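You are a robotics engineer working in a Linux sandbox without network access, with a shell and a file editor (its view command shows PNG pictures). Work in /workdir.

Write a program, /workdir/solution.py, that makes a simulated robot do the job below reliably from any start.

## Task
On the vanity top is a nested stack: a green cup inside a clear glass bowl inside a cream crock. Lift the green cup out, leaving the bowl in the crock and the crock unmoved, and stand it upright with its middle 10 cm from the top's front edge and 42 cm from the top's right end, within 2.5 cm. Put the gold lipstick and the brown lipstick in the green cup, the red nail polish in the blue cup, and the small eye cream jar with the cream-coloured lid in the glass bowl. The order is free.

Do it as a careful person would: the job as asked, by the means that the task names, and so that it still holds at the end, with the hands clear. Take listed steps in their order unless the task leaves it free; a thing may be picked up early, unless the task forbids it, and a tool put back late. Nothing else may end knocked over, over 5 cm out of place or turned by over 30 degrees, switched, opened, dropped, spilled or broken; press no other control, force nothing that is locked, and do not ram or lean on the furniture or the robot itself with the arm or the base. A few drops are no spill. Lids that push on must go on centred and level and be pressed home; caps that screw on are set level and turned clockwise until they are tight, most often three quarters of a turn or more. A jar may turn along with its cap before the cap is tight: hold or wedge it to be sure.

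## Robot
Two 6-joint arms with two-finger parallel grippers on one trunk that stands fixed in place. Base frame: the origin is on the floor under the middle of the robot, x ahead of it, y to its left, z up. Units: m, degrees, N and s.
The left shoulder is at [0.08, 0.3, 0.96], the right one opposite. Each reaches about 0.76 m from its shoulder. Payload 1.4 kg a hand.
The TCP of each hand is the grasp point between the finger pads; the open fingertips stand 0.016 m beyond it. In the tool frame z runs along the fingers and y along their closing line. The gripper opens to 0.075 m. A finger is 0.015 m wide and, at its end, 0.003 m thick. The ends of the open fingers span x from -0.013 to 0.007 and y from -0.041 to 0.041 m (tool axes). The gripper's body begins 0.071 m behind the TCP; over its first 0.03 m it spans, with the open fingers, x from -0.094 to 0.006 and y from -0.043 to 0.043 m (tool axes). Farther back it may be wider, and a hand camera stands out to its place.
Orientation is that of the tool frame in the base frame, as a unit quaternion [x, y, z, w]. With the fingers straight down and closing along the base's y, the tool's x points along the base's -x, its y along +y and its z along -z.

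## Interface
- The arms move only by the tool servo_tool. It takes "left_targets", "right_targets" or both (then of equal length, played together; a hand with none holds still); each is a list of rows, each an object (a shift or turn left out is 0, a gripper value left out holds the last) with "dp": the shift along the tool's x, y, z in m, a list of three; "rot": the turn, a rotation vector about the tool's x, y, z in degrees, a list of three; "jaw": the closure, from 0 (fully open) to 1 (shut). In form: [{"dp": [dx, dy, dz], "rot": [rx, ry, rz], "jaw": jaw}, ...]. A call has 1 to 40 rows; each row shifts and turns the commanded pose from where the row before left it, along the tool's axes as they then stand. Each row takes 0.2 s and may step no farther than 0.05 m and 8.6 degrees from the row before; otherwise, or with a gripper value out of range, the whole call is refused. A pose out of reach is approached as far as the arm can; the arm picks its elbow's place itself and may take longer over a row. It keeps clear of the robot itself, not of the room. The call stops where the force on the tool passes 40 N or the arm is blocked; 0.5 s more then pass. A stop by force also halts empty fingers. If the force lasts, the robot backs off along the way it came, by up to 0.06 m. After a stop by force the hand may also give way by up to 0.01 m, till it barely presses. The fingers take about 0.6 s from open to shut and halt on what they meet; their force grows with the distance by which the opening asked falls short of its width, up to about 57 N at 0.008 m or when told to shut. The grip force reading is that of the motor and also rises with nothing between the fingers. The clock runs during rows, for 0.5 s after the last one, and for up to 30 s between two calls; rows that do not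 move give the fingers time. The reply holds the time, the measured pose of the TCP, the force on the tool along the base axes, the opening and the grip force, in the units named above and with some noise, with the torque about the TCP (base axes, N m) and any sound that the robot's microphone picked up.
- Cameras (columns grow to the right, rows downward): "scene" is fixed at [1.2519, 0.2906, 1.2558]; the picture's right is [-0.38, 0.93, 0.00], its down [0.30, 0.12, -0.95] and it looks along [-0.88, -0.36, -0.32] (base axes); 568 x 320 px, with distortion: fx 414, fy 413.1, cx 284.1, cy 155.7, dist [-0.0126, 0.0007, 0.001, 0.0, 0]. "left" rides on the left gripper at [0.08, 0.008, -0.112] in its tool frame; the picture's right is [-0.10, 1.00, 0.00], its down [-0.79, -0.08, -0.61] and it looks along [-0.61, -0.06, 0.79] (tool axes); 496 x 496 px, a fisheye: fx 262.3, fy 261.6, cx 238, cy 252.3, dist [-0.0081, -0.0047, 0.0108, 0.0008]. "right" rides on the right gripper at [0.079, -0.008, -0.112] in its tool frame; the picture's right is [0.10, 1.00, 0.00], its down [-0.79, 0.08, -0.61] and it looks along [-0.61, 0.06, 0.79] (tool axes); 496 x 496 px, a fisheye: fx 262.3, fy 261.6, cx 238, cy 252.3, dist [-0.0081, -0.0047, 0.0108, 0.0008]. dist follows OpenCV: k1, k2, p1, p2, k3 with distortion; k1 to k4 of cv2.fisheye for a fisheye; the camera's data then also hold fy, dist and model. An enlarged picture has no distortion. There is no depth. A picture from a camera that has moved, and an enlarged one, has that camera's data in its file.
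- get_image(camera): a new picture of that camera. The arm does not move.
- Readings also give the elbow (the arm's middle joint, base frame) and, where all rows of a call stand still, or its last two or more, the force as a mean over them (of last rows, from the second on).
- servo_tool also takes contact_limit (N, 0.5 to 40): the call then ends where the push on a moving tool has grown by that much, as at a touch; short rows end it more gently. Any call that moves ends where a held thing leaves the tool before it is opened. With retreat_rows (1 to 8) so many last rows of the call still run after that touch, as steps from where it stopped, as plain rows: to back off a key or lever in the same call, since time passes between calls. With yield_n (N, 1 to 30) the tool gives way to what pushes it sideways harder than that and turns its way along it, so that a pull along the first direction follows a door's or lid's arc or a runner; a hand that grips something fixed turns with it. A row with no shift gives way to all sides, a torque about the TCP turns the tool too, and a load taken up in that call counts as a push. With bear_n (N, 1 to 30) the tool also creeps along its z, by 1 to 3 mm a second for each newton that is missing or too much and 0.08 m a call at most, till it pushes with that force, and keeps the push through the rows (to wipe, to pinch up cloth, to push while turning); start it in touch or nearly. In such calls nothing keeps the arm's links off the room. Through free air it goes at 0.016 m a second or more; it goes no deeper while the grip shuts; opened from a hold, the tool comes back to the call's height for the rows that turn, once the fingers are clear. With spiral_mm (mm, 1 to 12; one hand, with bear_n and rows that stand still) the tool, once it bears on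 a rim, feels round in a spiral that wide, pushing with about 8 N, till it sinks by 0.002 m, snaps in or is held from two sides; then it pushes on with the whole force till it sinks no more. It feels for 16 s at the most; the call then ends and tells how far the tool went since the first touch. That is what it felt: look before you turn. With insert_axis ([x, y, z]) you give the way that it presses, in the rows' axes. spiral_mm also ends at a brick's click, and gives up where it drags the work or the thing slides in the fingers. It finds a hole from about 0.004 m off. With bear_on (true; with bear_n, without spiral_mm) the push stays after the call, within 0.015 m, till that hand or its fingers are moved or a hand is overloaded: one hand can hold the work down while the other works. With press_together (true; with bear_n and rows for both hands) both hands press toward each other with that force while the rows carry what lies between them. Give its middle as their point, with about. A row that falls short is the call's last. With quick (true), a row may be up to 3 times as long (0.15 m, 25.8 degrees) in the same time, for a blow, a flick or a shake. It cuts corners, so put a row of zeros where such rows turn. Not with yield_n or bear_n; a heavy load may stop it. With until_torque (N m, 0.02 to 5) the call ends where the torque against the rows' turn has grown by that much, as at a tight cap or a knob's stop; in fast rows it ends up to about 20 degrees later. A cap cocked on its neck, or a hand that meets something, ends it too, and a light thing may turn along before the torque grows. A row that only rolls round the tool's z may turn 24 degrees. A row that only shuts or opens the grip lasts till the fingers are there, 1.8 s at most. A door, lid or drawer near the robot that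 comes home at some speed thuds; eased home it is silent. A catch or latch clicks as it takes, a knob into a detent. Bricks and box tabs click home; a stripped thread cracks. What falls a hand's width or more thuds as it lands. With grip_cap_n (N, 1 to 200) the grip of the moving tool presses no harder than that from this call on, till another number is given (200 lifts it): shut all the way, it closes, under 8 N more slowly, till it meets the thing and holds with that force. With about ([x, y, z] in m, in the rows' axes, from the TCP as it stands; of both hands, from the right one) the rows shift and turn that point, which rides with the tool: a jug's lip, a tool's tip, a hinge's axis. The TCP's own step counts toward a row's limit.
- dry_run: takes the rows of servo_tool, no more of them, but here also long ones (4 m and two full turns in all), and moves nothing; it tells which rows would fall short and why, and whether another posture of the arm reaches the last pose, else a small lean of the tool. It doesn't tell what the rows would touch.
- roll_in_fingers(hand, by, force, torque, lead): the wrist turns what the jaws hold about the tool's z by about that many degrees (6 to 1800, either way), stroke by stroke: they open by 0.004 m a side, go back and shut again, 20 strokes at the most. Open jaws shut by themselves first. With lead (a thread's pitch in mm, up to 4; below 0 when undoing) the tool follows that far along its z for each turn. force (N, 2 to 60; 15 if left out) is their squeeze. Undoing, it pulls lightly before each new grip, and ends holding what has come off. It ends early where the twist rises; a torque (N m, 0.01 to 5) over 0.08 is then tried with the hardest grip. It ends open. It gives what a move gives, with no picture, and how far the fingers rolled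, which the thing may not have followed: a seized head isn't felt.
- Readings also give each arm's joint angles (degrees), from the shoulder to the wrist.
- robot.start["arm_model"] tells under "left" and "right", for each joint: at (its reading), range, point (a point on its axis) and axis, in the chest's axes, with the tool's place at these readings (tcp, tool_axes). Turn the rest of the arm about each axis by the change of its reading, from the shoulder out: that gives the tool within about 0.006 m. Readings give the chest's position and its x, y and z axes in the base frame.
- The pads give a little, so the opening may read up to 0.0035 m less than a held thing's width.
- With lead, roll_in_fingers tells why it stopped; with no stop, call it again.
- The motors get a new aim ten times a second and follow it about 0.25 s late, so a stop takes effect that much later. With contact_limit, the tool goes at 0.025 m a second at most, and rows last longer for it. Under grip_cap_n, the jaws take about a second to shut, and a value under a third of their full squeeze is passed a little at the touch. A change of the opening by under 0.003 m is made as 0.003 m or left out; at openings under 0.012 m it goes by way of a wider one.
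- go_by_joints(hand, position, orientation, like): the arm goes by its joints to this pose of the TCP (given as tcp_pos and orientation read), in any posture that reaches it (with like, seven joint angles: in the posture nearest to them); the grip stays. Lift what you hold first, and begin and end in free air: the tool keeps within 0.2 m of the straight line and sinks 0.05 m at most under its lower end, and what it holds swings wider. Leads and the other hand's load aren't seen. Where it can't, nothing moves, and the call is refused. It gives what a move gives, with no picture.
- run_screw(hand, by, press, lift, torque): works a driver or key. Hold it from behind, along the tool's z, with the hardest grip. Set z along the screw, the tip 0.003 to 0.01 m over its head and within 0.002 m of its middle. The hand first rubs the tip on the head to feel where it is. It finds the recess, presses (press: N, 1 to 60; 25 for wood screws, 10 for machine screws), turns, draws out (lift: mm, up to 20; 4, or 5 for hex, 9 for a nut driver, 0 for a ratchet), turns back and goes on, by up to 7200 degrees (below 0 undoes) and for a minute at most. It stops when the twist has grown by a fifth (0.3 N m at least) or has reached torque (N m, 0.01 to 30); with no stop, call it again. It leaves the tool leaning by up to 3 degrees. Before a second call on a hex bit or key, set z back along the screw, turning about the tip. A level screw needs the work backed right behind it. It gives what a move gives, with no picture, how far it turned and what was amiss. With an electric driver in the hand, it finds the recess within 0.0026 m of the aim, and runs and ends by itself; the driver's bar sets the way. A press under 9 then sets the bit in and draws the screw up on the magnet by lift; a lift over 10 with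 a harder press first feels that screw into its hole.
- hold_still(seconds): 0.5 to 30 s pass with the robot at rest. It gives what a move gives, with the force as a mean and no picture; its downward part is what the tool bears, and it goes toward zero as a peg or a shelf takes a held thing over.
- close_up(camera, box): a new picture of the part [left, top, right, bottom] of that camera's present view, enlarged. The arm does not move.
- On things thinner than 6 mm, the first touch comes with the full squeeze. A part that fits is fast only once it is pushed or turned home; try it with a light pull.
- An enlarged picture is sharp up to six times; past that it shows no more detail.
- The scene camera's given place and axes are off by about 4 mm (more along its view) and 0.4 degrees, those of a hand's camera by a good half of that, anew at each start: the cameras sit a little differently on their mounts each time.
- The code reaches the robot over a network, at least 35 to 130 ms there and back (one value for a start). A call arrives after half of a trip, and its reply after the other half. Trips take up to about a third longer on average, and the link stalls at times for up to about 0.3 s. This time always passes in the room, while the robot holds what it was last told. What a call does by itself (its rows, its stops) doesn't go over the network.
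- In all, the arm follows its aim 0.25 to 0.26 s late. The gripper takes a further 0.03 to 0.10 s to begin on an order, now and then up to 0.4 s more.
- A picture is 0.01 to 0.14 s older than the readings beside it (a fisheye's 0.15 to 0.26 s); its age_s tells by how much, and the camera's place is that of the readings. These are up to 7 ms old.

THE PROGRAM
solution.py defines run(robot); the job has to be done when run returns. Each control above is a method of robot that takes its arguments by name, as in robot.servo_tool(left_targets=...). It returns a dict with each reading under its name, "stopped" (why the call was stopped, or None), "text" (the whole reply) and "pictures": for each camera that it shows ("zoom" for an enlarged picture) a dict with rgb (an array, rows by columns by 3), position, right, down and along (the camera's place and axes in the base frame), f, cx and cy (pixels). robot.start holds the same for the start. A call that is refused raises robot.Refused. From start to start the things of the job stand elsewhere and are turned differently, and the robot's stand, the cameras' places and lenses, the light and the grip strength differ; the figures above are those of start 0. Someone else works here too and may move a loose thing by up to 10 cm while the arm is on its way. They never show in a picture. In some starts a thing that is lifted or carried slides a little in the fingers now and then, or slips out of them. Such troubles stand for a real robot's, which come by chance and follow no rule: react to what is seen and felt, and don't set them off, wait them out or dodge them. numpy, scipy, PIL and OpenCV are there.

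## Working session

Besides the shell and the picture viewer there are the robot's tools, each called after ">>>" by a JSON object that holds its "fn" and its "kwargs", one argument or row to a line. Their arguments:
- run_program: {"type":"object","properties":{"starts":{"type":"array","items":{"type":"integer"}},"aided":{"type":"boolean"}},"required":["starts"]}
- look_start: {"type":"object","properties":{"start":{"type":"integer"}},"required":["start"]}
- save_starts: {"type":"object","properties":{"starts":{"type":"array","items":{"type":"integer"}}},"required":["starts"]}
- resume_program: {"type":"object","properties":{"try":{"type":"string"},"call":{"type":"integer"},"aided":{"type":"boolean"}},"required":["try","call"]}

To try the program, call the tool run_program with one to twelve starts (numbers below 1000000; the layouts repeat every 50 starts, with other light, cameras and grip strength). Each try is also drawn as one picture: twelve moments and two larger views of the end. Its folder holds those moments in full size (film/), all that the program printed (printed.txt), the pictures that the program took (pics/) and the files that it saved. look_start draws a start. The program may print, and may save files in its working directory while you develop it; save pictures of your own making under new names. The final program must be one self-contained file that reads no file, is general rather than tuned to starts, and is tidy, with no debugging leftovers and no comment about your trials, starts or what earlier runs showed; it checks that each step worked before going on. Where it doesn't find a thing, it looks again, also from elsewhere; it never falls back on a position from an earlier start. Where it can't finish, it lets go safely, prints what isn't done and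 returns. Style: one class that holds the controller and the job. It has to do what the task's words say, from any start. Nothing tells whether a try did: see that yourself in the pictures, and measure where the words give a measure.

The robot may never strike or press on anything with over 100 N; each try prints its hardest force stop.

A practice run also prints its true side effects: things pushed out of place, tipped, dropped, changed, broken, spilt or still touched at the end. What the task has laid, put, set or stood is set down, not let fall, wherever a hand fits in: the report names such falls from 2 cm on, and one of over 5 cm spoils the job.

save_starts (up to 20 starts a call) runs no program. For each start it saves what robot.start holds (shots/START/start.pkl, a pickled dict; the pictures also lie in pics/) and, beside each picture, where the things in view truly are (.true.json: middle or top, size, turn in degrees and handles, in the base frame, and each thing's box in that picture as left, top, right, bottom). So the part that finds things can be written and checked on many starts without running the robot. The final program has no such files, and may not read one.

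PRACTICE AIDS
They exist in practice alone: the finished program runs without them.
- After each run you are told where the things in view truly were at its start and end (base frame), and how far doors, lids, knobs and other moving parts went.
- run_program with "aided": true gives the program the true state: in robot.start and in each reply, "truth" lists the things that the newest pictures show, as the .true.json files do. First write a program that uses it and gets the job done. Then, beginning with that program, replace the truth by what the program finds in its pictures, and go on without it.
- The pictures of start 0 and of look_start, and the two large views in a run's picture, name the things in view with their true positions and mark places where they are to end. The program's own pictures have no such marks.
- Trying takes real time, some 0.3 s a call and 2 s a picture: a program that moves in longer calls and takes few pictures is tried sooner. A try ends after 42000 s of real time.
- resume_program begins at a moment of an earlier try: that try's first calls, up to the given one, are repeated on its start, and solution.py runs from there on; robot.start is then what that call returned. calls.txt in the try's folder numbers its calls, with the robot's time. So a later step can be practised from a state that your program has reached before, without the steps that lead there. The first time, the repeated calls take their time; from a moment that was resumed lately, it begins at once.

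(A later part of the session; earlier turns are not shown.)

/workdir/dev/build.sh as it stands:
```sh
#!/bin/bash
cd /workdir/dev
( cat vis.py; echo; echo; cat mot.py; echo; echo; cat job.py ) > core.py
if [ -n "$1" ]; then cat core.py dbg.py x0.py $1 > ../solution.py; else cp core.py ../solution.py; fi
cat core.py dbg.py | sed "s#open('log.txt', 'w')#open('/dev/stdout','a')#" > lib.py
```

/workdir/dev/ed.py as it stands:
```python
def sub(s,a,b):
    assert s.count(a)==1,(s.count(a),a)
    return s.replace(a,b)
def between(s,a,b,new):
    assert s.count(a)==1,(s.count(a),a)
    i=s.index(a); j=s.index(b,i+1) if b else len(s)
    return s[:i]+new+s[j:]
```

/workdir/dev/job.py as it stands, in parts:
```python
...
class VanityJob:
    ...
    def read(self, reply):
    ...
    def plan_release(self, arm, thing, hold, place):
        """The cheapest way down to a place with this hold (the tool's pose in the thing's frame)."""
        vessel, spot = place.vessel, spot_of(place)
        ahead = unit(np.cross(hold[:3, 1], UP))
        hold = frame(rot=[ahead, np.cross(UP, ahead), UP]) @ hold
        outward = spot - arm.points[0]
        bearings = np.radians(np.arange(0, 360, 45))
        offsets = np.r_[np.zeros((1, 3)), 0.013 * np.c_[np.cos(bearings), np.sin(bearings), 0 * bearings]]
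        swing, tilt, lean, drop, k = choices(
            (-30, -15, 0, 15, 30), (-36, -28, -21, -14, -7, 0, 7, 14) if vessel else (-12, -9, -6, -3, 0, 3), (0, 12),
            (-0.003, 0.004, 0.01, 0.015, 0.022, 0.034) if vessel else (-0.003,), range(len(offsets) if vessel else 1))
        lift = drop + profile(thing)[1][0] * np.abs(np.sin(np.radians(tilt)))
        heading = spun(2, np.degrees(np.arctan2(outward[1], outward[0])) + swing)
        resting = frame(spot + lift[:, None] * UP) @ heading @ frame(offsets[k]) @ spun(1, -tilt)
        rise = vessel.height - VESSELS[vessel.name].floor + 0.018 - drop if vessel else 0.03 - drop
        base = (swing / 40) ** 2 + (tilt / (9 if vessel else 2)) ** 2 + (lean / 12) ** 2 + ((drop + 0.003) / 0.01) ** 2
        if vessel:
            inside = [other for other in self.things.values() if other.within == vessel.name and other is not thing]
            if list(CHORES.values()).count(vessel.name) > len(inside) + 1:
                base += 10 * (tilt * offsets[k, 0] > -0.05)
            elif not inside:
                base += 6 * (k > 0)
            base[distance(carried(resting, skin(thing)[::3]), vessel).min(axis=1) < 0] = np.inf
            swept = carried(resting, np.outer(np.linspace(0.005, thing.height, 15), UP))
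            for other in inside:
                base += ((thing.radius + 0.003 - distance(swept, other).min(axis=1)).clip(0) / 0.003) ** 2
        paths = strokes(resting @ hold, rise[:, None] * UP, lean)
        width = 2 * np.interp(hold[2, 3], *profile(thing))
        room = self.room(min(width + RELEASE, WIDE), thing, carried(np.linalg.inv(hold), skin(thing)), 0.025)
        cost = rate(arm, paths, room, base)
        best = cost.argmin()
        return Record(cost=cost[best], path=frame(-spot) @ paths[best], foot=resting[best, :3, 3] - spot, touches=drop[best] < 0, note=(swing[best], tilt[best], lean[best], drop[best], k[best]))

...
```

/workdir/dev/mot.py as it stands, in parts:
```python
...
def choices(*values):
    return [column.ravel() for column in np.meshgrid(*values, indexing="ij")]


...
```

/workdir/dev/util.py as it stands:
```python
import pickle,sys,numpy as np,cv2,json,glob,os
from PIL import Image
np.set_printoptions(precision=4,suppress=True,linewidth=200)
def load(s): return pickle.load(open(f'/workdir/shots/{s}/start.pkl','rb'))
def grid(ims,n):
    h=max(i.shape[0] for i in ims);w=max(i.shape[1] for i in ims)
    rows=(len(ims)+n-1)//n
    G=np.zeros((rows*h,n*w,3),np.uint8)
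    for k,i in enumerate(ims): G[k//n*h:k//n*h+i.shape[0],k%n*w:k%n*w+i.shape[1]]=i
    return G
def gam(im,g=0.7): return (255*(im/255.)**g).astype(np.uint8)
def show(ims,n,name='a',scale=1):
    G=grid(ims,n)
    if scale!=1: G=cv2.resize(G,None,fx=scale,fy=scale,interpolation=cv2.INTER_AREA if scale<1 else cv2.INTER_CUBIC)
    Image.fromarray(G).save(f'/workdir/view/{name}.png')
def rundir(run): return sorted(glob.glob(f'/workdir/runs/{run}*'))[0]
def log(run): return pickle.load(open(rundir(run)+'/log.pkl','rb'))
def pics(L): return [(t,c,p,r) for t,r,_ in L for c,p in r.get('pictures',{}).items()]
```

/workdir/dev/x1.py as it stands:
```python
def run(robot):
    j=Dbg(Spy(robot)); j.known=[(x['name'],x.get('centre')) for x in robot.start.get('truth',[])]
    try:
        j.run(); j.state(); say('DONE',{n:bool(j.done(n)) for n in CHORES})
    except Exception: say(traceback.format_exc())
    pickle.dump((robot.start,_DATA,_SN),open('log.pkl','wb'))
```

```bash
cd /workdir/dev && python - <<'E'
from ed import *
s=open('job.py').read()
s=between(s,"        bearings = np.radians(np.arange(0, 360, 45))","        swing, tilt, lean, drop, k","""        radii, bearings = choices((0.008, 0.014), np.radians(np.arange(0, 360, 45)))
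        offsets = np.r_[np.zeros((1, 3)), np.c_[radii * np.cos(bearings), radii * np.sin(bearings), 0 * radii]]
""")
s=sub(s,"((drop + 0.003) / 0.01) ** 2","((drop + 0.003) / 0.01) ** 2 + (drop / 0.018) ** 4")
s=sub(s,".clip(0) / 0.003) ** 2",".clip(0) / 0.0035) ** 2")
open('job.py','w').write(s)
E
./build.sh x1.py; python p1.py 0 10 2 | grep -v "green" & X=1 python p1.py 0 10 | grep brown; wait
```

```text
   brown lipstick left 1.6 [54.     0.052  2.     0.   ] 19.2 [0.    7.    0.    0.022 9.   ] elbow [105. 102.  56.  70.] 10.0 s
   brown lipstick left 2.0 [58.     0.052  2.     0.   ] 20.4 [ 0.     7.    12.     0.022  9.   ] elbow [106. 103.  61.  50.] 8.0 s
start 0 [636.0, -99.0, 860.0] [512.0, -192.0, 860.0]
   nail polish right 0.6 [18.     0.058  1.     0.   ] 6.8 [ 0.    0.   12.    0.01  0.  ] elbow [99. 94. 61. 65.] 5.6 s
   gold lipstick left 2.3 [50.     0.061  1.     0.   ] 8.4 [0.    7.    0.    0.015 5.   ] elbow [88. 84. 56. 72.] 6.8 s
   brown lipstick left 2.5 [54.     0.061  2.     0.   ] 6.5 [0.   7.   0.   0.01 9.  ] elbow [104. 100.  54.  71.] 9.7 s
   jar right 1.8 [42.    0.03  2.    0.  ] 4.0 [-15.      0.     12.      0.004   0.   ] elbow [86. 82. 62. 49.] 3.4 s
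start 10 [707.0, -28.0, 860.0] [571.0, -141.0, 860.0]
   nail polish right 1.0 [38.     0.058  2.     0.   ] 8.3 [ 0.   -7.   12.    0.01  0.  ] elbow [99. 95. 57. 57.] 5.2 s
   gold lipstick left 2.7 [58.     0.061  2.     0.   ] 9.3 [0.    7.    0.    0.015 5.   ] elbow [86. 83. 46. 63.] 3.6 s
   brown lipstick left 2.5 [54.     0.061  2.     0.   ] 8.5 [ 0.    7.   12.    0.01  9.  ] elbow [100.  97.  52.  40.] 7.3 s
   jar right 2.9 [54.    0.03  1.    0.  ] 12.2 [-15.      7.     12.      0.015   0.   ] elbow [66. 63. 54. 36.] 1.9 s
start 2 [601.0, -134.0, 860.0] [469.0, -234.0, 860.0]
   nail polish right 0.8 [18.     0.058  1.     0.   ] 6.2 [0.   0.   0.   0.01 0.  ] elbow [111. 106.  56.  84.] 5.3 s
   gold lipstick left 2.2 [46.     0.061  1.     0.   ] 8.2 [0.    7.    0.    0.015 5.   ] elbow [87. 83. 57. 74.] 8.3 s
   brown lipstick left 2.3 [50.     0.061  1.     0.   ] 6.0 [0.   7.   0.   0.01 9.  ] elbow [98. 95. 56. 73.] 9.7 s
   jar right 1.7 [38.    0.03  0.    0.  ] 2.7 [-15.      0.      0.      0.004   0.   ] elbow [96. 92. 45. 64.] 3.7 s
```

```bash
cd /workdir/dev && ls -la . ../runs | head -100 && wc -l vis.py mot.py job.py dbg.py x0.py x1.py && cat build.sh
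```

```text
.:
total 18028
drwxr-xr-x 2 agent agent     4096 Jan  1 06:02 .
drwxr-xr-x 8 agent agent     4096 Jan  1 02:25 ..
-rw-r--r-- 1 agent agent    51735 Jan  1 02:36 D.pkl
-rw-r--r-- 1 agent agent     2177 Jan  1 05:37 b1.py
-rw-r--r-- 1 agent agent      542 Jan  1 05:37 b2.py
-rw-r--r-- 1 agent agent      826 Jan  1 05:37 b3.py
-rw-r--r-- 1 agent agent     2320 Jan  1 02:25 base.py
-rwxr-xr-x 1 agent agent      287 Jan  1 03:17 build.sh
-rw-r--r-- 1 agent agent     1247 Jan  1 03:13 c1.py
-rw-r--r-- 1 agent agent     1677 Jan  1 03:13 c2.py
-rw-r--r-- 1 agent agent    27419 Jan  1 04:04 cams_011_start0.pkl
-rw-r--r-- 1 agent agent    73747 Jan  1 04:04 cams_012_start0.pkl
-rw-r--r-- 1 agent agent    96152 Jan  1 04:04 cams_012_start1.pkl
-rw-r--r-- 1 agent agent     1762 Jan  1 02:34 cols.py
-rw-r--r-- 1 agent agent    77849 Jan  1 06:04 core.py
-rw-r--r-- 1 agent agent      628 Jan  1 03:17 d1.py
-rw-r--r-- 1 agent agent     2954 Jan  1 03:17 dbg.py
-rw-r--r-- 1 agent agent      976 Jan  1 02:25 e1.py
-rw-r--r-- 1 agent agent      916 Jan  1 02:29 e2.py
-rw-r--r-- 1 agent agent     1688 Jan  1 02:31 e3.py
-rw-r--r-- 1 agent agent     1124 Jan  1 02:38 e4.py
-rw-r--r-- 1 agent agent      225 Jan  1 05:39 ed.py
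-rw-r--r-- 1 agent agent     1265 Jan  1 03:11 f1.py
-rw-r--r-- 1 agent agent      902 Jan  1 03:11 f2.py
-rw-r--r-- 1 agent agent      489 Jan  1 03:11 f3.py
-rw-r--r-- 1 agent agent     2648 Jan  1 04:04 g1.py
-rw-r--r-- 1 agent agent     2088 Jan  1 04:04 g2.py
-rw-r--r-- 1 agent agent    36683 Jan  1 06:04 job.py
-rw-r--r-- 1 agent agent     1102 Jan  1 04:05 k1.py
-rw-r--r-- 1 agent agent     1992 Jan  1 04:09 k2.py
-rw-r--r-- 1 agent agent      793 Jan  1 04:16 k3.py
-rw-r--r-- 1 agent agent     1467 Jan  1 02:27 kin.py
-rw-r--r-- 1 agent agent    80806 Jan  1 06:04 lib.py
-rw-r--r-- 1 agent agent      689 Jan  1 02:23 mont.py
-rw-r--r-- 1 agent agent    12538 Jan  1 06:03 mot.py
-rw-r--r-- 1 agent agent     1395 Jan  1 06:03 p1.py
-rw-r--r-- 1 agent agent      867 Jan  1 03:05 r1.py
-rw-r--r-- 1 agent agent      560 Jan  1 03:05 r2.py
-rw-r--r-- 1 agent agent      707 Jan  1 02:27 reach.py
-rw-r--r-- 1 agent agent     1042 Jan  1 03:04 s1.py
-rw-r--r-- 1 agent agent     1728 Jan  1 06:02 sm.py
-rw-r--r-- 1 agent agent 17754204 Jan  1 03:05 sn009.pkl
-rw-r--r-- 1 agent agent     1616 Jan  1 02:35 t1.py
-rw-r--r-- 1 agent agent     1036 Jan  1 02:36 t2.py
-rw-r--r-- 1 agent agent      870 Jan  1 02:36 t3.py
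-rw-r--r-- 1 agent agent     1631 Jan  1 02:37 t4.py
-rw-r--r-- 1 agent agent     1630 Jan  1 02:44 t5.py
-rw-r--r-- 1 agent agent     2109 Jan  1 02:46 t6.py
-rw-r--r-- 1 agent agent      432 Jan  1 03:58 tr.py
-rw-r--r-- 1 agent agent      966 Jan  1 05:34 util.py
-rw-r--r-- 1 agent agent    28624 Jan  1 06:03 vis.py
-rw-r--r-- 1 agent agent     1672 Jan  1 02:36 vt.py
-rw-r--r-- 1 agent agent      405 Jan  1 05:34 vv.py
-rw-r--r-- 1 agent agent     4564 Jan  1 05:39 x0.py
-rw-r--r-- 1 agent agent      311 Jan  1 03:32 x1.py
-rw-r--r-- 1 agent agent      709 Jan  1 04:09 x2.py
-rw-r--r-- 1 agent agent     1085 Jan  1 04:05 z1.py
-rw-r--r-- 1 agent agent      739 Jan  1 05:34 z2.py

../runs:
total 112
drwxr-xr-x 28 agent agent 4096 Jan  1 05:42 .
drwxr-xr-x  8 agent agent 4096 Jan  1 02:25 ..
drwxr-xr-x  4 agent agent 4096 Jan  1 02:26 004_start0
drwxr-xr-x  4 agent agent 4096 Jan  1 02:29 005_start47
drwxr-xr-x  4 agent agent 4096 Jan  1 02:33 006_start0
drwxr-xr-x  4 agent agent 4096 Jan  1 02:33 006_start10
drwxr-xr-x  4 agent agent 4096 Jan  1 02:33 006_start5
drwxr-xr-x  4 agent agent 4096 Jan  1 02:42 007_start5
drwxr-xr-x  4 agent agent 4096 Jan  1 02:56 008_start0
drwxr-xr-x  4 agent agent 4096 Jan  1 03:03 009_start0
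drwxr-xr-x  4 agent agent 4096 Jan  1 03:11 010_start0
drwxr-xr-x  4 agent agent 4096 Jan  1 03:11 010_start10
drwxr-xr-x  4 agent agent 4096 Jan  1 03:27 011_start0
drwxr-xr-x  4 agent agent 4096 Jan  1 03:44 012_start0
drwxr-xr-x  4 agent agent 4096 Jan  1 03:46 012_start1
drwxr-xr-x  4 agent agent 4096 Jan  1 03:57 013_start0
drwxr-xr-x  4 agent agent 4096 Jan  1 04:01 014_start0
drwxr-xr-x  4 agent agent 4096 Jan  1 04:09 015_start1
drwxr-xr-x  4 agent agent 4096 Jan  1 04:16 016_start1
drwxr-xr-x  4 agent agent 4096 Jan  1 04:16 016_start52
drwxr-xr-x  4 agent agent 4096 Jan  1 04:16 016_start63
drwxr-xr-x  4 agent agent 4096 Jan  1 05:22 017_start0
drwxr-xr-x  4 agent agent 4096 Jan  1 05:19 017_start1
drwxr-xr-x  4 agent agent 4096 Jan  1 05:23 017_start10
drwxr-xr-x  4 agent agent 4096 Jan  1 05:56 018_start1
drwxr-xr-x  4 agent agent 4096 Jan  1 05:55 018_start18
drwxr-xr-x  4 agent agent 4096 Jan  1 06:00 018_start2
drwxr-xr-x  4 agent agent 4096 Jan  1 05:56 018_start3
  555 vis.py
  245 mot.py
  685 job.py
   53 dbg.py
   62 x0.py
    6 x1.py
 1606 total
#!/bin/bash
cd /workdir/dev
( cat vis.py; echo; echo; cat mot.py; echo; echo; cat job.py ) > core.py
if [ -n "$1" ]; then cat core.py dbg.py x0.py $1 > ../solution.py; else cp core.py ../solution.py; fi
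cat core.py dbg.py | sed "s#open('log.txt', 'w')#open('/dev/stdout','a')#" > lib.py
```

```bash
cd /workdir/dev && cat vis.py
```

```text
import itertools
from types import SimpleNamespace as Record

import cv2
import numpy as np
from scipy.spatial.transform import Rotation

UP = np.array([0.0, 0.0, 1.0])
TOP_Z = 0.86
NOSE = 0.022
# sections of a finger in the tool frame: z, x of its slanted back, thickness; its straight face is at FINGER_FACE
FINGER = np.array([(-0.06, -0.075, 0.024), (-0.02, -0.0316, 0.0103), (-0.004, -0.0206, 0.0056), (0.0152, -0.0074, 0.0028)])
FINGER_FACE = 0.006

# hue (degrees), its tolerance and the least saturation, in log chroma against the top's white
PAINTS = {
    "green": (-126, 24, 0.22),
    "blue": (135, 22, 0.25),
    "gold": (-73, 15, 0.33),
    "brown": (-34, 16, 0.18),
    "red": (-4, 14, 0.27),
    "red in blue light": (22, 32, 0.4),
}
# convex parts of each thing, as (height, radius) profiles with their paint
CUP = [(0.0, 0.0262), (0.002, 0.0275), (0.04, 0.0319), (0.095, 0.036)]
STICK = [(0.026, 0.0103), (0.073, 0.0103)]
CROCK = [(0.0, 0.058), (0.004, 0.0615), (0.068, 0.0622), (0.075, 0.0637)]
BOWL_FLOOR = 0.012
SHAPES = {
    "stack": [(CROCK, None), ([(h + BOWL_FLOOR, r) for h, r in CUP], "green")],
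    "green cup": [(CUP, "green")],
    "blue cup": [(CUP, "blue")],
    "crock": [(CROCK, None)],
    "nail polish": [([(0.0, 0.0118), (0.003, 0.0128), (0.028, 0.0142), (0.035, 0.009)], "red"),
                    ([(0.036, 0.0083), (0.070, 0.0066)], None)],
    "gold lipstick": [([(0.0, 0.0098), (0.006, 0.0099)], None), ([(0.0068, 0.0099)] + STICK, "gold")],
    "brown lipstick": [([(0.0, 0.0098)] + STICK, "brown")],
    "jar": [([(0.0, 0.016), (0.002, 0.018), (0.024, 0.018)], None),
            ([(0.026, 0.019), (0.039, 0.019), (0.040, 0.018)], None)],
}
# the floor is where a thing comes to rest, which in the green cup and in the crock's glass bowl is on salt grains
VESSELS = {"green cup": Record(wall=0.003, floor=0.027), "blue cup": Record(wall=0.003, floor=0.004),
           "crock": Record(wall=0.006, floor=0.020), "stack": Record(wall=0.006, floor=0.020)}
LYING = [0.006, 0.006, 0.001, 0.04, 0.04, 0.15]
# what shows of a thing through a vessel's mouth: a round patch of paint, this high over the thing's foot
PATCHES = {"nail polish": Record(paint="red in blue light", radius=0.002, height=0.03),
           "gold lipstick": Record(paint="gold", radius=0.005, height=0.068),
           "brown lipstick": Record(paint="brown", radius=0.005, height=0.068),
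           "jar": Record(paint="bright", radius=0.013, height=0.04)}


def unit(v):
    return v / np.maximum(np.linalg.norm(v, axis=-1, keepdims=True), 1e-12)


def turn(rotvec):
    return cv2.Rodrigues(np.asarray(rotvec, float))[0]


def rotvec_of(rot):
    return Rotation.from_matrix(rot).as_rotvec()


def ramp(x, low, high):
    return np.clip((x - low) / (high - low), 0.0, 1.0)


def make_thing(name, foot, rot=None):
    parts = [Record(h=np.array(p)[:, 0], r=np.array(p)[:, 1], paint=paint) for p, paint in SHAPES[name]]
    return Record(name=name, parts=parts, pos=np.array(foot, float), rot=np.eye(3) if rot is None else rot,
                  height=parts[-1].h[-1], radius=max(p.r.max() for p in parts), trace=trace_solid,
                  within=None, lost=False, sought=0)


def changed(record, **fields):
    return Record(**{**vars(record), **fields})


def other_end_down(thing):
    """The same thing in the same place, described from its other end."""
    parts = [changed(part, h=thing.height - part.h[::-1], r=part.r[::-1]) for part in thing.parts[::-1]]
    return changed(thing, parts=parts, pos=thing.pos + thing.height * thing.rot[:, 2], rot=thing.rot * [1, -1, -1])


def make_view(picture, camera=None):
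    if camera is None:
        axes = np.array([picture["right"], picture["down"], picture["along"]], float).T
        camera = Record(name="camera", pos=np.array(picture["position"], float), rot=Rotation.from_matrix(axes).as_matrix())
    rgb = cv2.GaussianBlur(picture["rgb"].astype(np.float32), (0, 0), 0.7)
    view = Record(camera=camera, rgb=rgb, focal=np.array([picture["f"], picture.get("fy", picture["f"])]),
                  centre=np.array([picture["cx"], picture["cy"]]), dist=picture.get("dist"),
                  fisheye=picture.get("model") == "fisheye", clear=np.ones(rgb.shape[:2], np.uint8))
    if view.fisheye:
        lit = cv2.blur(rgb.max(axis=2), (5, 5)) > 6
        rows, cols = np.indices(lit.shape)
        radius = np.hypot(cols - view.centre[0], rows - view.centre[1])
        view.clear[(radius > 250) & (cv2.erode(lit.astype(np.uint8), np.ones((13, 13))) == 0)] = 0
    return view


def project(view, points):
    d = (points - view.camera.pos) @ view.camera.rot
    xy, z = d[..., :2], d[..., 2:]
    if view.fisheye:
        r = np.maximum(np.linalg.norm(xy, axis=-1, keepdims=True), 1e-9)
        a = np.minimum(np.arctan2(r, z), 1.5)
        k, s = view.dist, a * a
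        xy = xy / r * a * (1 + s * (k[0] + s * (k[1] + s * (k[2] + s * k[3]))))
    else:
        xy = np.clip(xy / np.maximum(z, 1e-3), -2.0, 2.0)
        if view.dist is not None:
            k, s = view.dist, (xy * xy).sum(axis=-1, keepdims=True)
            tangential = np.array([k[3], k[2]])
            xy = xy * (1 + s * (k[0] + s * k[1]) + 2 * (xy @ tangential)[..., None]) + s * tangential
    return xy * view.focal + view.centre


def sample(image, pixels):
    flat = np.asarray(pixels, np.float32).reshape(-1, 2)
    grid = np.full((-(-max(len(flat), 1) // 512) * 512, 2), -9, np.float32)
    grid[:len(flat)] = flat
    values = cv2.remap(image, grid.reshape(-1, 512, 2), None, cv2.INTER_LINEAR)
    return values.reshape(len(grid), -1)[:len(flat)].reshape(pixels.shape[:-1] + image.shape[2:])


def white_of(view, around):
    """The colour of the bare top near `around`."""
    steps = np.linspace(-0.18, 0.18, 25)
    spots = project(view, around + np.array([(x, y, 0.0) for x in steps for y in steps]))
    colours = sample(view.rgb, spots)[sample(view.clear, spots) > 0]
    if len(colours) < 30:
        colours = view.rgb[::8, ::8].reshape(-1, 3)
    light = colours.mean(axis=1)
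    low, high = np.percentile(light, [60, 92])
    return np.median(colours[(light >= low) & (light <= high)], axis=0)


def balance(view, white):
    """Express the picture against the top's white, as tones for edges and as a likelihood of each paint."""
    ratio = (view.rgb + 4) / (white + 4)
    smooth = cv2.GaussianBlur(ratio, (0, 0), 0.6)
    red, blue = np.log(smooth[..., 0] / smooth[..., 1]), np.log(smooth[..., 2] / smooth[..., 1])
    light = ratio.mean(axis=2)
    hue, saturation = np.degrees(np.arctan2(blue, red)), np.hypot(red, blue)
    view.tone = np.dstack([light, 2.5 * (ratio[..., 0] - light), 2.5 * (ratio[..., 2] - light)]).astype(np.float32)
    view.paint = {"pale": ramp(light, 0.4, 0.6) * ramp(saturation, 0.25, 0.15),
                  "bright": ramp(light, 0.65, 0.8) * ramp(saturation, 0.3, 0.2),
                  "dark": ramp(light, 0.55, 0.4) * ramp(saturation, 0.3, 0.2)}
    for paint, (middle, tolerance, least) in PAINTS.items():
        off = np.abs((hue - middle + 180) % 360 - 180)
        match = ramp(off, 1.2 * tolerance, 0.8 * tolerance) * ramp(saturation, 0.8 * least, 1.2 * least)
        view.paint[paint] = (match * ramp(light, 0.05, 0.09)).astype(np.float32)


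def outline(thing, part, eye, spacing):
    """Points and tangents of a convex part's contour as seen from `eye`, and which belong to its near rim."""
    axis = thing.rot[:, 2]
    height = (eye - thing.pos) @ axis
    out = eye - thing.pos - height * axis + 1e-7 * thing.rot[:, 0]
    away = np.linalg.norm(out)
    e1 = out / away
    e2 = np.cross(axis, e1)
    h, r = part.h, part.r
    slope = np.diff(r) / np.diff(h)
    facing = np.arccos(np.clip((r[:-1] + slope * (height - h[:-1])) / away, -1, 1))
    facing = np.r_[np.pi * (height < h[0]), facing, np.pi * (height > h[-1])]
    rows = []
    for k in range(len(h)):
        low, high = sorted(facing[k:k + 2])
        spans = [(low, high, 0)]
        if k == len(h) - 1 and thing.name in VESSELS:
            spans.append((0.0, low, 1))
        for low, high, rim in spans:
            n = int(round((high - low) * r[k] / spacing))
            rows += [(h[k], r[k], low + (high - low) * (i + 0.5) / n, 0, 0, rim) for i in range(n)]
        if k and 0 < facing[k] < np.pi:
            dh, dr = h[k] - h[k - 1], r[k] - r[k - 1]
            n = int(np.hypot(dh, dr) * away / np.hypot(away, height) / spacing)
            rows += [(h[k] - dh * (i + 0.5) / n, r[k] - dr * (i + 0.5) / n, facing[k], dh, dr, 0) for i in range(n)]
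    rows = np.array(rows).reshape(-1, 6)
    h, r, angle, dh, dr, rim = np.vstack([rows, rows * [1, 1, -1, 1, 1, 1]]).T[:, :, None]
    radial = np.cos(angle) * e1 + np.sin(angle) * e2
    tangents = np.where(dh > 0, dh * axis + dr * radial, np.cross(axis, radial))
    return thing.pos + h * axis + r * radial, unit(tangents), rim[:, 0] > 0


def hidden_by(thing, part, eye, points, margin):
    """Which points the part hides from `eye`; what lies in a vessel is seen through its mouth."""
    local, start = (points - thing.pos) @ thing.rot, (eye - thing.pos) @ thing.rot
    length = np.linalg.norm(local - start, axis=1)
    ray = (local - start) / length[:, None]
    middle = UP * (part.h[0] + part.h[-1]) / 2
    size = np.hypot(part.r.max(), (part.h[-1] - part.h[0]) / 2) + margin
    along = ((middle - start) @ ray.T)[:, None] + np.linspace(-size, size, 17)
    probes = start + ray[:, None] * np.clip(along, 0, length[:, None])[..., None]
    wall = np.interp(probes[..., 2], part.h, part.r) + margin
    inside = (np.hypot(probes[..., 0], probes[..., 1]) < wall) & (probes[..., 2] > part.h[0] - margin)
    hidden = (inside & (probes[..., 2] < part.h[-1] + margin)).any(axis=1)
    if thing.name in VESSELS and start[2] > part.h[-1]:
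        reach = np.clip((part.h[-1] - start[2]) / np.minimum(ray[:, 2], -1e-6), 0, length)
        mouth = np.linalg.norm((start + ray * reach[:, None])[:, :2], axis=1) < part.r[-1] - 0.002 - margin
        hidden &= ~(mouth & (np.hypot(local[:, 0], local[:, 1]) < part.r[-1]))
    return hidden


def in_sight(view, points, owner, others, margin):
    seen = sample(view.clear, project(view, points)) > 0
    for other in others:
        for part in other.parts:
            if part is not owner and seen.any():
                seen[seen] = ~hidden_by(other, part, view.camera.pos, points[seen], margin)
    return seen


def trace_solid(view, thing, others):
    """The visible contour of each part of a thing; seen end on, the far half of a glossy side shows no colour."""
    pixel = np.linalg.norm(thing.pos - view.camera.pos) / view.focal[0]
    for part in thing.parts:
        points, tangents, rim = outline(thing, part, view.camera.pos, max(3 * pixel, thing.height / 25))
        seen = in_sight(view, points, part, others, 1.5 * pixel)
        middle = thing.pos + thing.rot[:, 2] * (part.h[0] + part.h[-1]) / 2
        end_on = unit(view.camera.pos - middle) @ thing.rot[:, 2]
        if part.paint and abs(end_on) > (0.7 if thing.name in VESSELS else 0.85):
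            seen &= (points - middle) @ thing.rot[:, 2] * end_on > 0
        yield Record(points=points[seen], tangents=tangents[seen], rim=rim[seen], middle=middle, paint=part.paint)


def trace_top(view, top, others):
    """The rounded front edge and right end of the top, whose corner is the origin of its frame."""
    eye = (view.camera.pos - top.pos) @ top.rot
    for inward, along, length in ((0, 1, 0.6), (1, 0, 0.35)):
        slant = eye[inward] / eye[2]
        local = np.zeros((40, 3))
        local[:, along] = np.linspace(0.03, length, 40)
        local[:, inward] = min(NOSE * slant, NOSE - 0.003) - 0.0035
        points = top.pos + local @ top.rot.T
        points = points[in_sight(view, points, None, others, 0.012) & (slant > -0.5)]
        yield Record(points=points, tangents=np.tile(top.rot[:, along], (len(points), 1)), paint="pale",
                     rim=np.zeros(len(points), bool), middle=top.pos + top.rot @ [0.15, 0.25, 0.0])


def finger_section(z, side, opening):
    """The four corners of a finger's section at each z of the tool frame."""
    back, thickness = np.interp(z, FINGER[:, 0], FINGER[:, 1]), np.interp(z, FINGER[:, 0], FINGER[:, 2])
    corners = [(x + 0 * z, side * (opening / 2 + y + 0 * z), z) for x in (FINGER_FACE, back) for y in (0.0, thickness)]
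    return np.transpose(corners, (2, 0, 1))


def trace_fingers(view, fingers, others):
    """The silhouettes of both fingertips, in the tool frame."""
    for side in (-1, 1):
        sections = finger_section(np.linspace(-0.02, FINGER[-1, 0], 14), side, fingers.opening)
        tip = np.linspace(sections[-1, 0], sections[-1, 1], 8)[2:6]
        for line in (sections[:-1, 1], sections[:-1, 2], tip):
            yield Record(points=line, tangents=unit(np.gradient(line, axis=0)), rim=np.zeros(len(line), bool),
                         paint="dark", middle=sections[4].mean(axis=0))


def edge_evidence(view, thing, others, reach):
    """For each visible contour point: how strong an edge lies at each offset along its outward normal."""
    offsets = np.arange(-reach - 4, reach + 4.01, 0.5)
    found = []
    for contour in thing.trace(view, thing, others):
        points, rim = contour.points, contour.rim
        if not len(points):
            continue
        at = project(view, points)
        along = unit(project(view, points + 1e-4 * contour.tangents) - at)
        normal = along[:, ::-1] * [1, -1]
        normal *= np.sign(((at - project(view, contour.middle)) * normal).sum(axis=1))[:, None]
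        lines = at[:, None] + offsets[:, None] * normal[:, None]
        tone = sum(sample(view.tone, lines + s * along[:, None]) for s in (-1, 0, 1)) / 3
        change = np.linalg.norm(tone[:, 7:-5] - tone[:, 5:-7], axis=2)
        change /= np.sqrt(np.maximum(tone[:, 6:-6, 0], 0.1))
        weight = (sample(view.clear, lines[:, 6:-6]) > 0) * np.where(rim, 0.4, 1.0)[:, None]
        if contour.paint:
            paint = sample(view.paint[contour.paint], lines)
            weight *= np.where(rim[:, None], paint[:, :-12], paint[:, :-12] * (1.1 - paint[:, 12:])) + 0.08
        gradient = np.stack([((project(view, points + 1e-4 * e) - at) * normal).sum(axis=1) for e in np.eye(3)], 1)
        found.append((points, gradient * 1e4, change, weight, rim))
    if not found:
        return None
    points, gradient, change, weight, rim = (np.concatenate(column) for column in zip(*found))
    before, here, after = change[:, :-2], change[:, 1:-1], change[:, 2:]
    peak = (here >= before) & (here > after)
    where = offsets[7:-7] + 0.25 * (before - after) / np.minimum(before - 2 * here + after, -1e-9) * peak
    strength = peak * weight[:, 1:-1] * here ** 2 / (here ** 2 + 0.035 ** 2)
    return Record(points=points, gradient=gradient, where=where, strength=strength, rim=rim)


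def make_belief(*entries):
    """A joint Gaussian belief about bodies: cameras and things (shift and turn) and arms (their errors)."""
    belief = Record(bodies={}, slots={}, covariance=np.zeros((0, 0)))
    for body, spread in entries:
        admit(belief, body, spread)
    return belief


def admit(belief, body, spread, source=None, jacobian=None):
    """Enter a body anew, as uncertain as `spread` on top of what it inherits from `source`."""
    if body.name not in belief.slots:
        belief.slots[body.name] = slice(len(belief.covariance), len(belief.covariance) + len(spread))
        belief.covariance = np.pad(belief.covariance, (0, len(spread)))
    belief.bodies[body.name] = body
    transition = np.eye(len(belief.covariance))
    transition[belief.slots[body.name]] = 0.0
    if source:
        transition[belief.slots[body.name], belief.slots[source.name]] = jacobian
    belief.covariance = transition @ belief.covariance @ transition.T
    loosen(belief, body, spread)


def loosen(belief, body, spread):
    """Add uncertainty, given as deviations or as a covariance."""
    slot, spread = belief.slots[body.name], np.asarray(spread, float)
    belief.covariance = belief.covariance.copy()
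    belief.covariance[slot, slot] += spread if spread.ndim == 2 else np.diag(spread ** 2)


def on_top(spread):
    """Deviations of a pose that can only slide and turn on the top."""
    return [spread, spread, 1e-4, 1e-4, 1e-4, spread / 0.05]


def shift(belief, step):
    for name, body in belief.bodies.items():
        change = step[belief.slots[name]]
        if len(change) == 6:
            body.pos, body.rot = body.pos + change[:3], turn(change[3:]) @ body.rot
        else:
            body.errors = body.errors + change


def fit(views, things, belief, reaches, others=None, first_turn=None):
    """Update the belief till the things' contours lie on the pictures' edges, sought within `reaches` pixels."""
    prior = np.linalg.inv(belief.covariance)
    information, shifted = prior, np.zeros(len(prior))
    if first_turn is not None:
        shifted[belief.slots[views[0].camera.name]][3:] = first_turn
        shift(belief, shifted)
    for reach in reaches:
        blocks = []
        for view in views:
            for thing in things:
                edges = edge_evidence(view, thing, things if others is None else others, reach)
                if edges is None:
                    continue
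                jacobian = np.zeros((len(edges.points), len(prior)))
                for body, sign in ((thing, 1), (view.camera, -1)):
                    if belief.bodies.get(body.name) is body:
                        turning = np.cross(edges.points - body.pos, edges.gradient)
                        jacobian[:, belief.slots[body.name]] = sign * np.c_[edges.gradient, turning]
                share = np.where(edges.rim, 0.3, 1.0) * min(1.0, 25 / len(jacobian))
                blocks.append((jacobian, edges.where, edges.strength, share, 0.0005 * np.linalg.norm(edges.gradient, axis=1)))
        if not blocks:
            break
        jacobian, where, strength, share, roughness = (np.concatenate(column) for column in zip(*blocks))
        step = np.zeros(len(prior))
        for width in np.geomspace(reach / 2, max(reach / 6, 0.8), 5):
            width = np.hypot(width, roughness)
            vote = strength * np.exp(-0.5 * ((where - (jacobian @ step)[:, None]) / width[:, None]) ** 2)
            votes = vote.sum(axis=1)
            target = (vote * where).sum(axis=1) / np.maximum(votes, 1e-9)
            weighted = jacobian.T * (share * votes / (votes + 0.25) / np.maximum(width / 2, np.hypot(0.7, roughness)) ** 2)
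            information = prior + weighted @ jacobian
            step = np.linalg.solve(information, weighted @ target - prior @ shifted)
        shifted += step
        shift(belief, step)
    covariance = np.linalg.inv(information)
    belief.covariance = (covariance + covariance.T) / 2


def box(x, y, z):
    return np.array([(i, j, k) for i in x for j in y for k in z], float)


def hand_solids(opening):
    span = max(opening / 2 + 0.024, 0.047)
    return [*(finger_section(FINGER[:, 0], side, opening).reshape(-1, 3) for side in (-1, 1)),
            box((-0.094, 0.006), (-span, span), (-0.062, -0.085)),
            box((-0.076, -0.012), (-0.032, 0.032), (-0.085, -0.2))]


def mask_solids(view, solids, margin):
    """Mark what convex solids, given by their corners, cover in the picture."""
    mask = np.zeros_like(view.clear)
    for corners in solids:
        share = np.linspace(0, 1, 5)[:, None, None, None]
        points = (share * corners[:, None] + (1 - share) * corners).reshape(-1, 3)
        ahead = unit(points - view.camera.pos) @ view.camera.rot[:, 2] > 0.2
        if ahead.sum() > 2:
            cv2.fillConvexPoly(mask, cv2.convexHull(project(view, points[ahead]).round().astype(np.int32)), 1)
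    view.clear[cv2.dilate(mask, np.ones((2 * margin + 1, 2 * margin + 1))) > 0] = 0


def flank_probes(part, foot, axis, eye, gap):
    """Pairs of points just inside and just outside a part's silhouette, for many poses at once."""
    sight = unit(foot + axis * part.h[-1] / 2 - eye)
    across = unit(np.cross(sight, axis) + 1e-6)
    upward = np.cross(across, sight)
    depth = np.cross(axis, across)
    depth *= np.sign((depth * upward).sum(axis=-1, keepdims=True))
    arc = np.radians([30, 70, 110, 150])
    heights = np.linspace(part.h[0], part.h[-1], 9)[1::2]
    h = np.r_[[part.h[-1]] * 4, [part.h[0]] * 4, heights, heights][:, None]
    angle = np.r_[arc, -arc, [0.0] * 4, [np.pi] * 4][:, None]
    r = np.interp(h, part.h, part.r)
    foot, axis, across, upward, depth = (v[..., None, :] for v in (foot, axis, across, upward, depth))
    points = foot + h * axis + r * (np.cos(angle) * across + np.sin(angle) * depth)
    normals = np.cos(angle) * across + np.sin(angle) * upward
    return points - gap * normals, points + gap * normals


def aim_roughly(view, things, most):
    """The turn of a hand camera, of up to `most` radians, that makes the painted things fall on their colours."""
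    camera = view.camera
    steps = np.linspace(-most, most, 2 * int(most / 0.012) + 1)
    turns = np.array([(a, b, c) for a in steps for b in steps for c in np.linspace(-most, most, 7) * 0.7])
    matrices = Rotation.from_rotvec(turns @ camera.rot.T).as_matrix()
    score = -0.2 * np.linalg.norm(turns, axis=1) / most
    for thing, part in ((thing, part) for thing in things for part in thing.parts):
        if part.paint:
            probes = flank_probes(part, thing.pos, thing.rot[:, 2], camera.pos, 0.6 * part.r.max())
            paint = cv2.GaussianBlur(view.paint[part.paint] * view.clear, (0, 0), 3)
            for points, weight in zip(probes, (1.0, -0.7)):
                points = points[in_sight(view, points, part, [t for t in things if t is not thing], 0.0)]
                turned = (points - camera.pos) @ matrices + camera.pos
                score += weight * sample(paint, project(view, turned)).sum(axis=1) / 16
    return camera.rot @ turns[score.argmax()]


def likeness(view, thing, feet, axes):
    """How well the picture shows the thing's silhouette at each of many poses."""
    eye = view.camera.pos
    gap = max(0.003, 1.5 * np.linalg.norm(feet.mean(axis=0) - eye) / view.focal[0])
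    painted = [part for part in thing.parts if part.paint]
    score = 0.0
    for part in painted or thing.parts:
        inner, outer = (project(view, p) for p in flank_probes(part, feet, axes, eye, gap))
        seen = sample(view.clear, inner) * sample(view.clear, outer)
        if part.paint:
            paint = view.paint[part.paint]
            step = sample(paint, inner) - 0.8 * sample(paint, outer)
        else:
            contrast = np.linalg.norm(sample(view.tone, inner) - sample(view.tone, outer), axis=-1)
            step = np.minimum(contrast / 0.15, 1.0) * (0.3 + 0.7 * sample(view.paint["pale"], inner))
        score = score + (step * seen).mean(axis=-1) / len(painted or thing.parts)
    return score


def agreement(view, thing, others):
    """The share of the thing's contour that is in sight, and the share of that which the picture bears out."""
    edges = edge_evidence(view, thing, others + [thing], 3)
    if edges is None or edges.rim.all():
        return 0.0, 0.0
    pixel = np.linalg.norm(thing.pos - view.camera.pos) / view.focal[0]
    whole = sum((~outline(thing, part, view.camera.pos, max(3 * pixel, thing.height / 25))[2]).sum()
                for part in thing.parts)
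    slack = np.clip(0.001 * np.linalg.norm(edges.gradient, axis=1), 1.2, 3.0)[:, None]
    borne = (edges.strength * (np.abs(edges.where) < slack)).max(axis=1)[~edges.rim]
    return len(borne) / whole, float(np.minimum(borne / 0.6, 1.0).mean())


def find_corner(views, things):
    """The top's corner near the robot: two square edges with the pale top, and the things, between them."""
    middle = np.mean([thing.pos for thing in things], axis=0)
    steps = np.arange(-0.45, 0.45, 0.004)
    flat = np.stack(np.meshgrid(steps, steps, indexing="ij"), axis=-1)
    plane = np.dstack([flat + middle[:2], np.full(flat.shape[:2], TOP_Z - NOSE)])
    spots, slopes = [], []
    for view in views:
        pixels = project(view, plane)
        pale = cv2.GaussianBlur(sample(view.paint["pale"], pixels), (0, 0), 1.0)
        slope = np.stack(np.gradient(pale), axis=-1)
        seen = in_sight(view, plane.reshape(-1, 3), None, things, 0.012).reshape(pale.shape)
        use = (cv2.erode(seen.astype(np.uint8), np.ones((5, 5))) > 0) & (np.linalg.norm(slope, axis=-1) > 0.06)
        spots.append(flat[use])
        slopes.append(slope[use])
    spots, slopes = np.concatenate(spots), np.concatenate(slopes)
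    standing = np.array([thing.pos[:2] for thing in things]) - middle[:2]
    best = (0.0, None, None)
    for yaw in np.radians(np.arange(-95.0, 15.0, 0.5)):
        rot = turn(yaw * UP)
        votes, corner = 1.0, np.array([middle[0], middle[1], TOP_Z])
        for inward in rot.T[:2, :2]:
            weight = (slopes @ inward) * (unit(slopes) @ inward > 0.97)
            counts, bins = np.histogram(spots @ inward, steps, weights=weight)
            counts = np.convolve(counts, [0.7, 1, 0.7], "same") * (bins[1:] < np.sort(standing @ inward)[1])
            votes *= counts.max()
            corner[:2] += inward * (bins[counts.argmax()] + 0.002)
        if votes > best[0]:
            best = (votes, corner, rot)
    return Record(name="top", pos=best[1], rot=best[2], trace=trace_top, parts=[]) if best[0] > 20 else None


def support(views, thing, others):
    """How many whole contours of the thing the views should show, and the share of that which they bear out."""
    seen, borne = np.transpose([agreement(view, thing, others) for view in views])
    return seen.sum(), seen @ borne / max(seen.sum(), 1e-6)


def pointing(axis):
    """The least turn that takes the vertical onto an axis."""
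    return turn(unit(np.cross(UP, axis)) * np.arccos(np.clip(axis[2], -1, 1)))


def resting(thing, spots, lying):
    """Feet and axes of a thing that stands, or lies any way round, with its middle over each spot."""
    if not lying:
        return Record(feet=spots, axes=np.tile(UP, (len(spots), 1)), spread=on_top(0.006))
    h, r = profile(thing)
    foot = np.interp(0.003, h, r)
    yaw = np.radians(np.arange(0, 360, 15))
    axes = unit(np.c_[np.cos(yaw), np.sin(yaw), np.full(len(yaw), (r.max() - foot) / h[r.argmax()])])
    feet = spots[:, None] - axes * [1, 1, 0] * thing.height / 2 + foot * UP
    return Record(feet=feet.reshape(-1, 3), axes=np.tile(axes, (len(spots), 1)), spread=LYING)


def peek(view, name, vessel):
    """Where, in the vessel's frame, the view shows a thing's patch through the mouth, or None."""
    patch, steps = PATCHES[name], np.arange(-0.042, 0.0421, 0.001)
    offsets = box(steps, steps, [VESSELS[vessel.name].floor + patch.height])
    points = carried(pose_of(vessel), offsets)
    seen = in_sight(view, points, None, [vessel], 0.0) & (np.hypot(*offsets[:, :2].T) < vessel.radius + 0.002)
    seen &= unit(view.camera.pos - points)[:, 2] > 0.6
    shown = (sample(view.paint[patch.paint], project(view, points)) * seen).reshape(len(steps), -1)
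    disc = cv2.getStructuringElement(cv2.MORPH_ELLIPSE, (round(2000 * patch.radius) + 1,) * 2)
    cover = cv2.filter2D(shown, -1, disc / disc.sum(), borderType=cv2.BORDER_CONSTANT).ravel()
    return offsets[cover > 0.95 * cover.max()].mean(axis=0) if cover.max() > 0.8 else None


def search(views, model, poses, others):
    """The pose, near any of those given, at which the views best bear a thing out, and how well they do."""
    feet, axes = poses.feet, poses.axes
    for part in model.parts:
        if part.paint:
            middles = feet + axes * (0.15 * part.h[0] + 0.85 * part.h[-1])
            shown = sum(sample(cv2.dilate(view.paint[part.paint], np.ones((5, 5))), project(view, middles)) for view in views)
            feet, axes = feet[shown > 0.4], axes[shown > 0.4]
    best = Record(thing=None, score=0.0, spread=poses.spread)
    if not len(feet):
        return best
    scores = sum(likeness(view, model, feet, axes) for view in views)
    for _ in range(10):
        k = scores.argmax()
        if scores[k] < 0.05:
            break
        thing = changed(model, pos=feet[k], rot=pointing(axes[k]))
        fit(views, [thing], make_belief((thing, poses.spread)), [8, 5, 3, 3], others + [thing])
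        seen, borne = support(views, thing, others)
        score = borne * seen / (seen + 0.1)
        if score > best.score:
            best.thing, best.score = thing, score
        scores[np.linalg.norm(feet + (axes - axes[k]) * model.height - feet[k], axis=1) < 0.01] = 0.0
    return best
```

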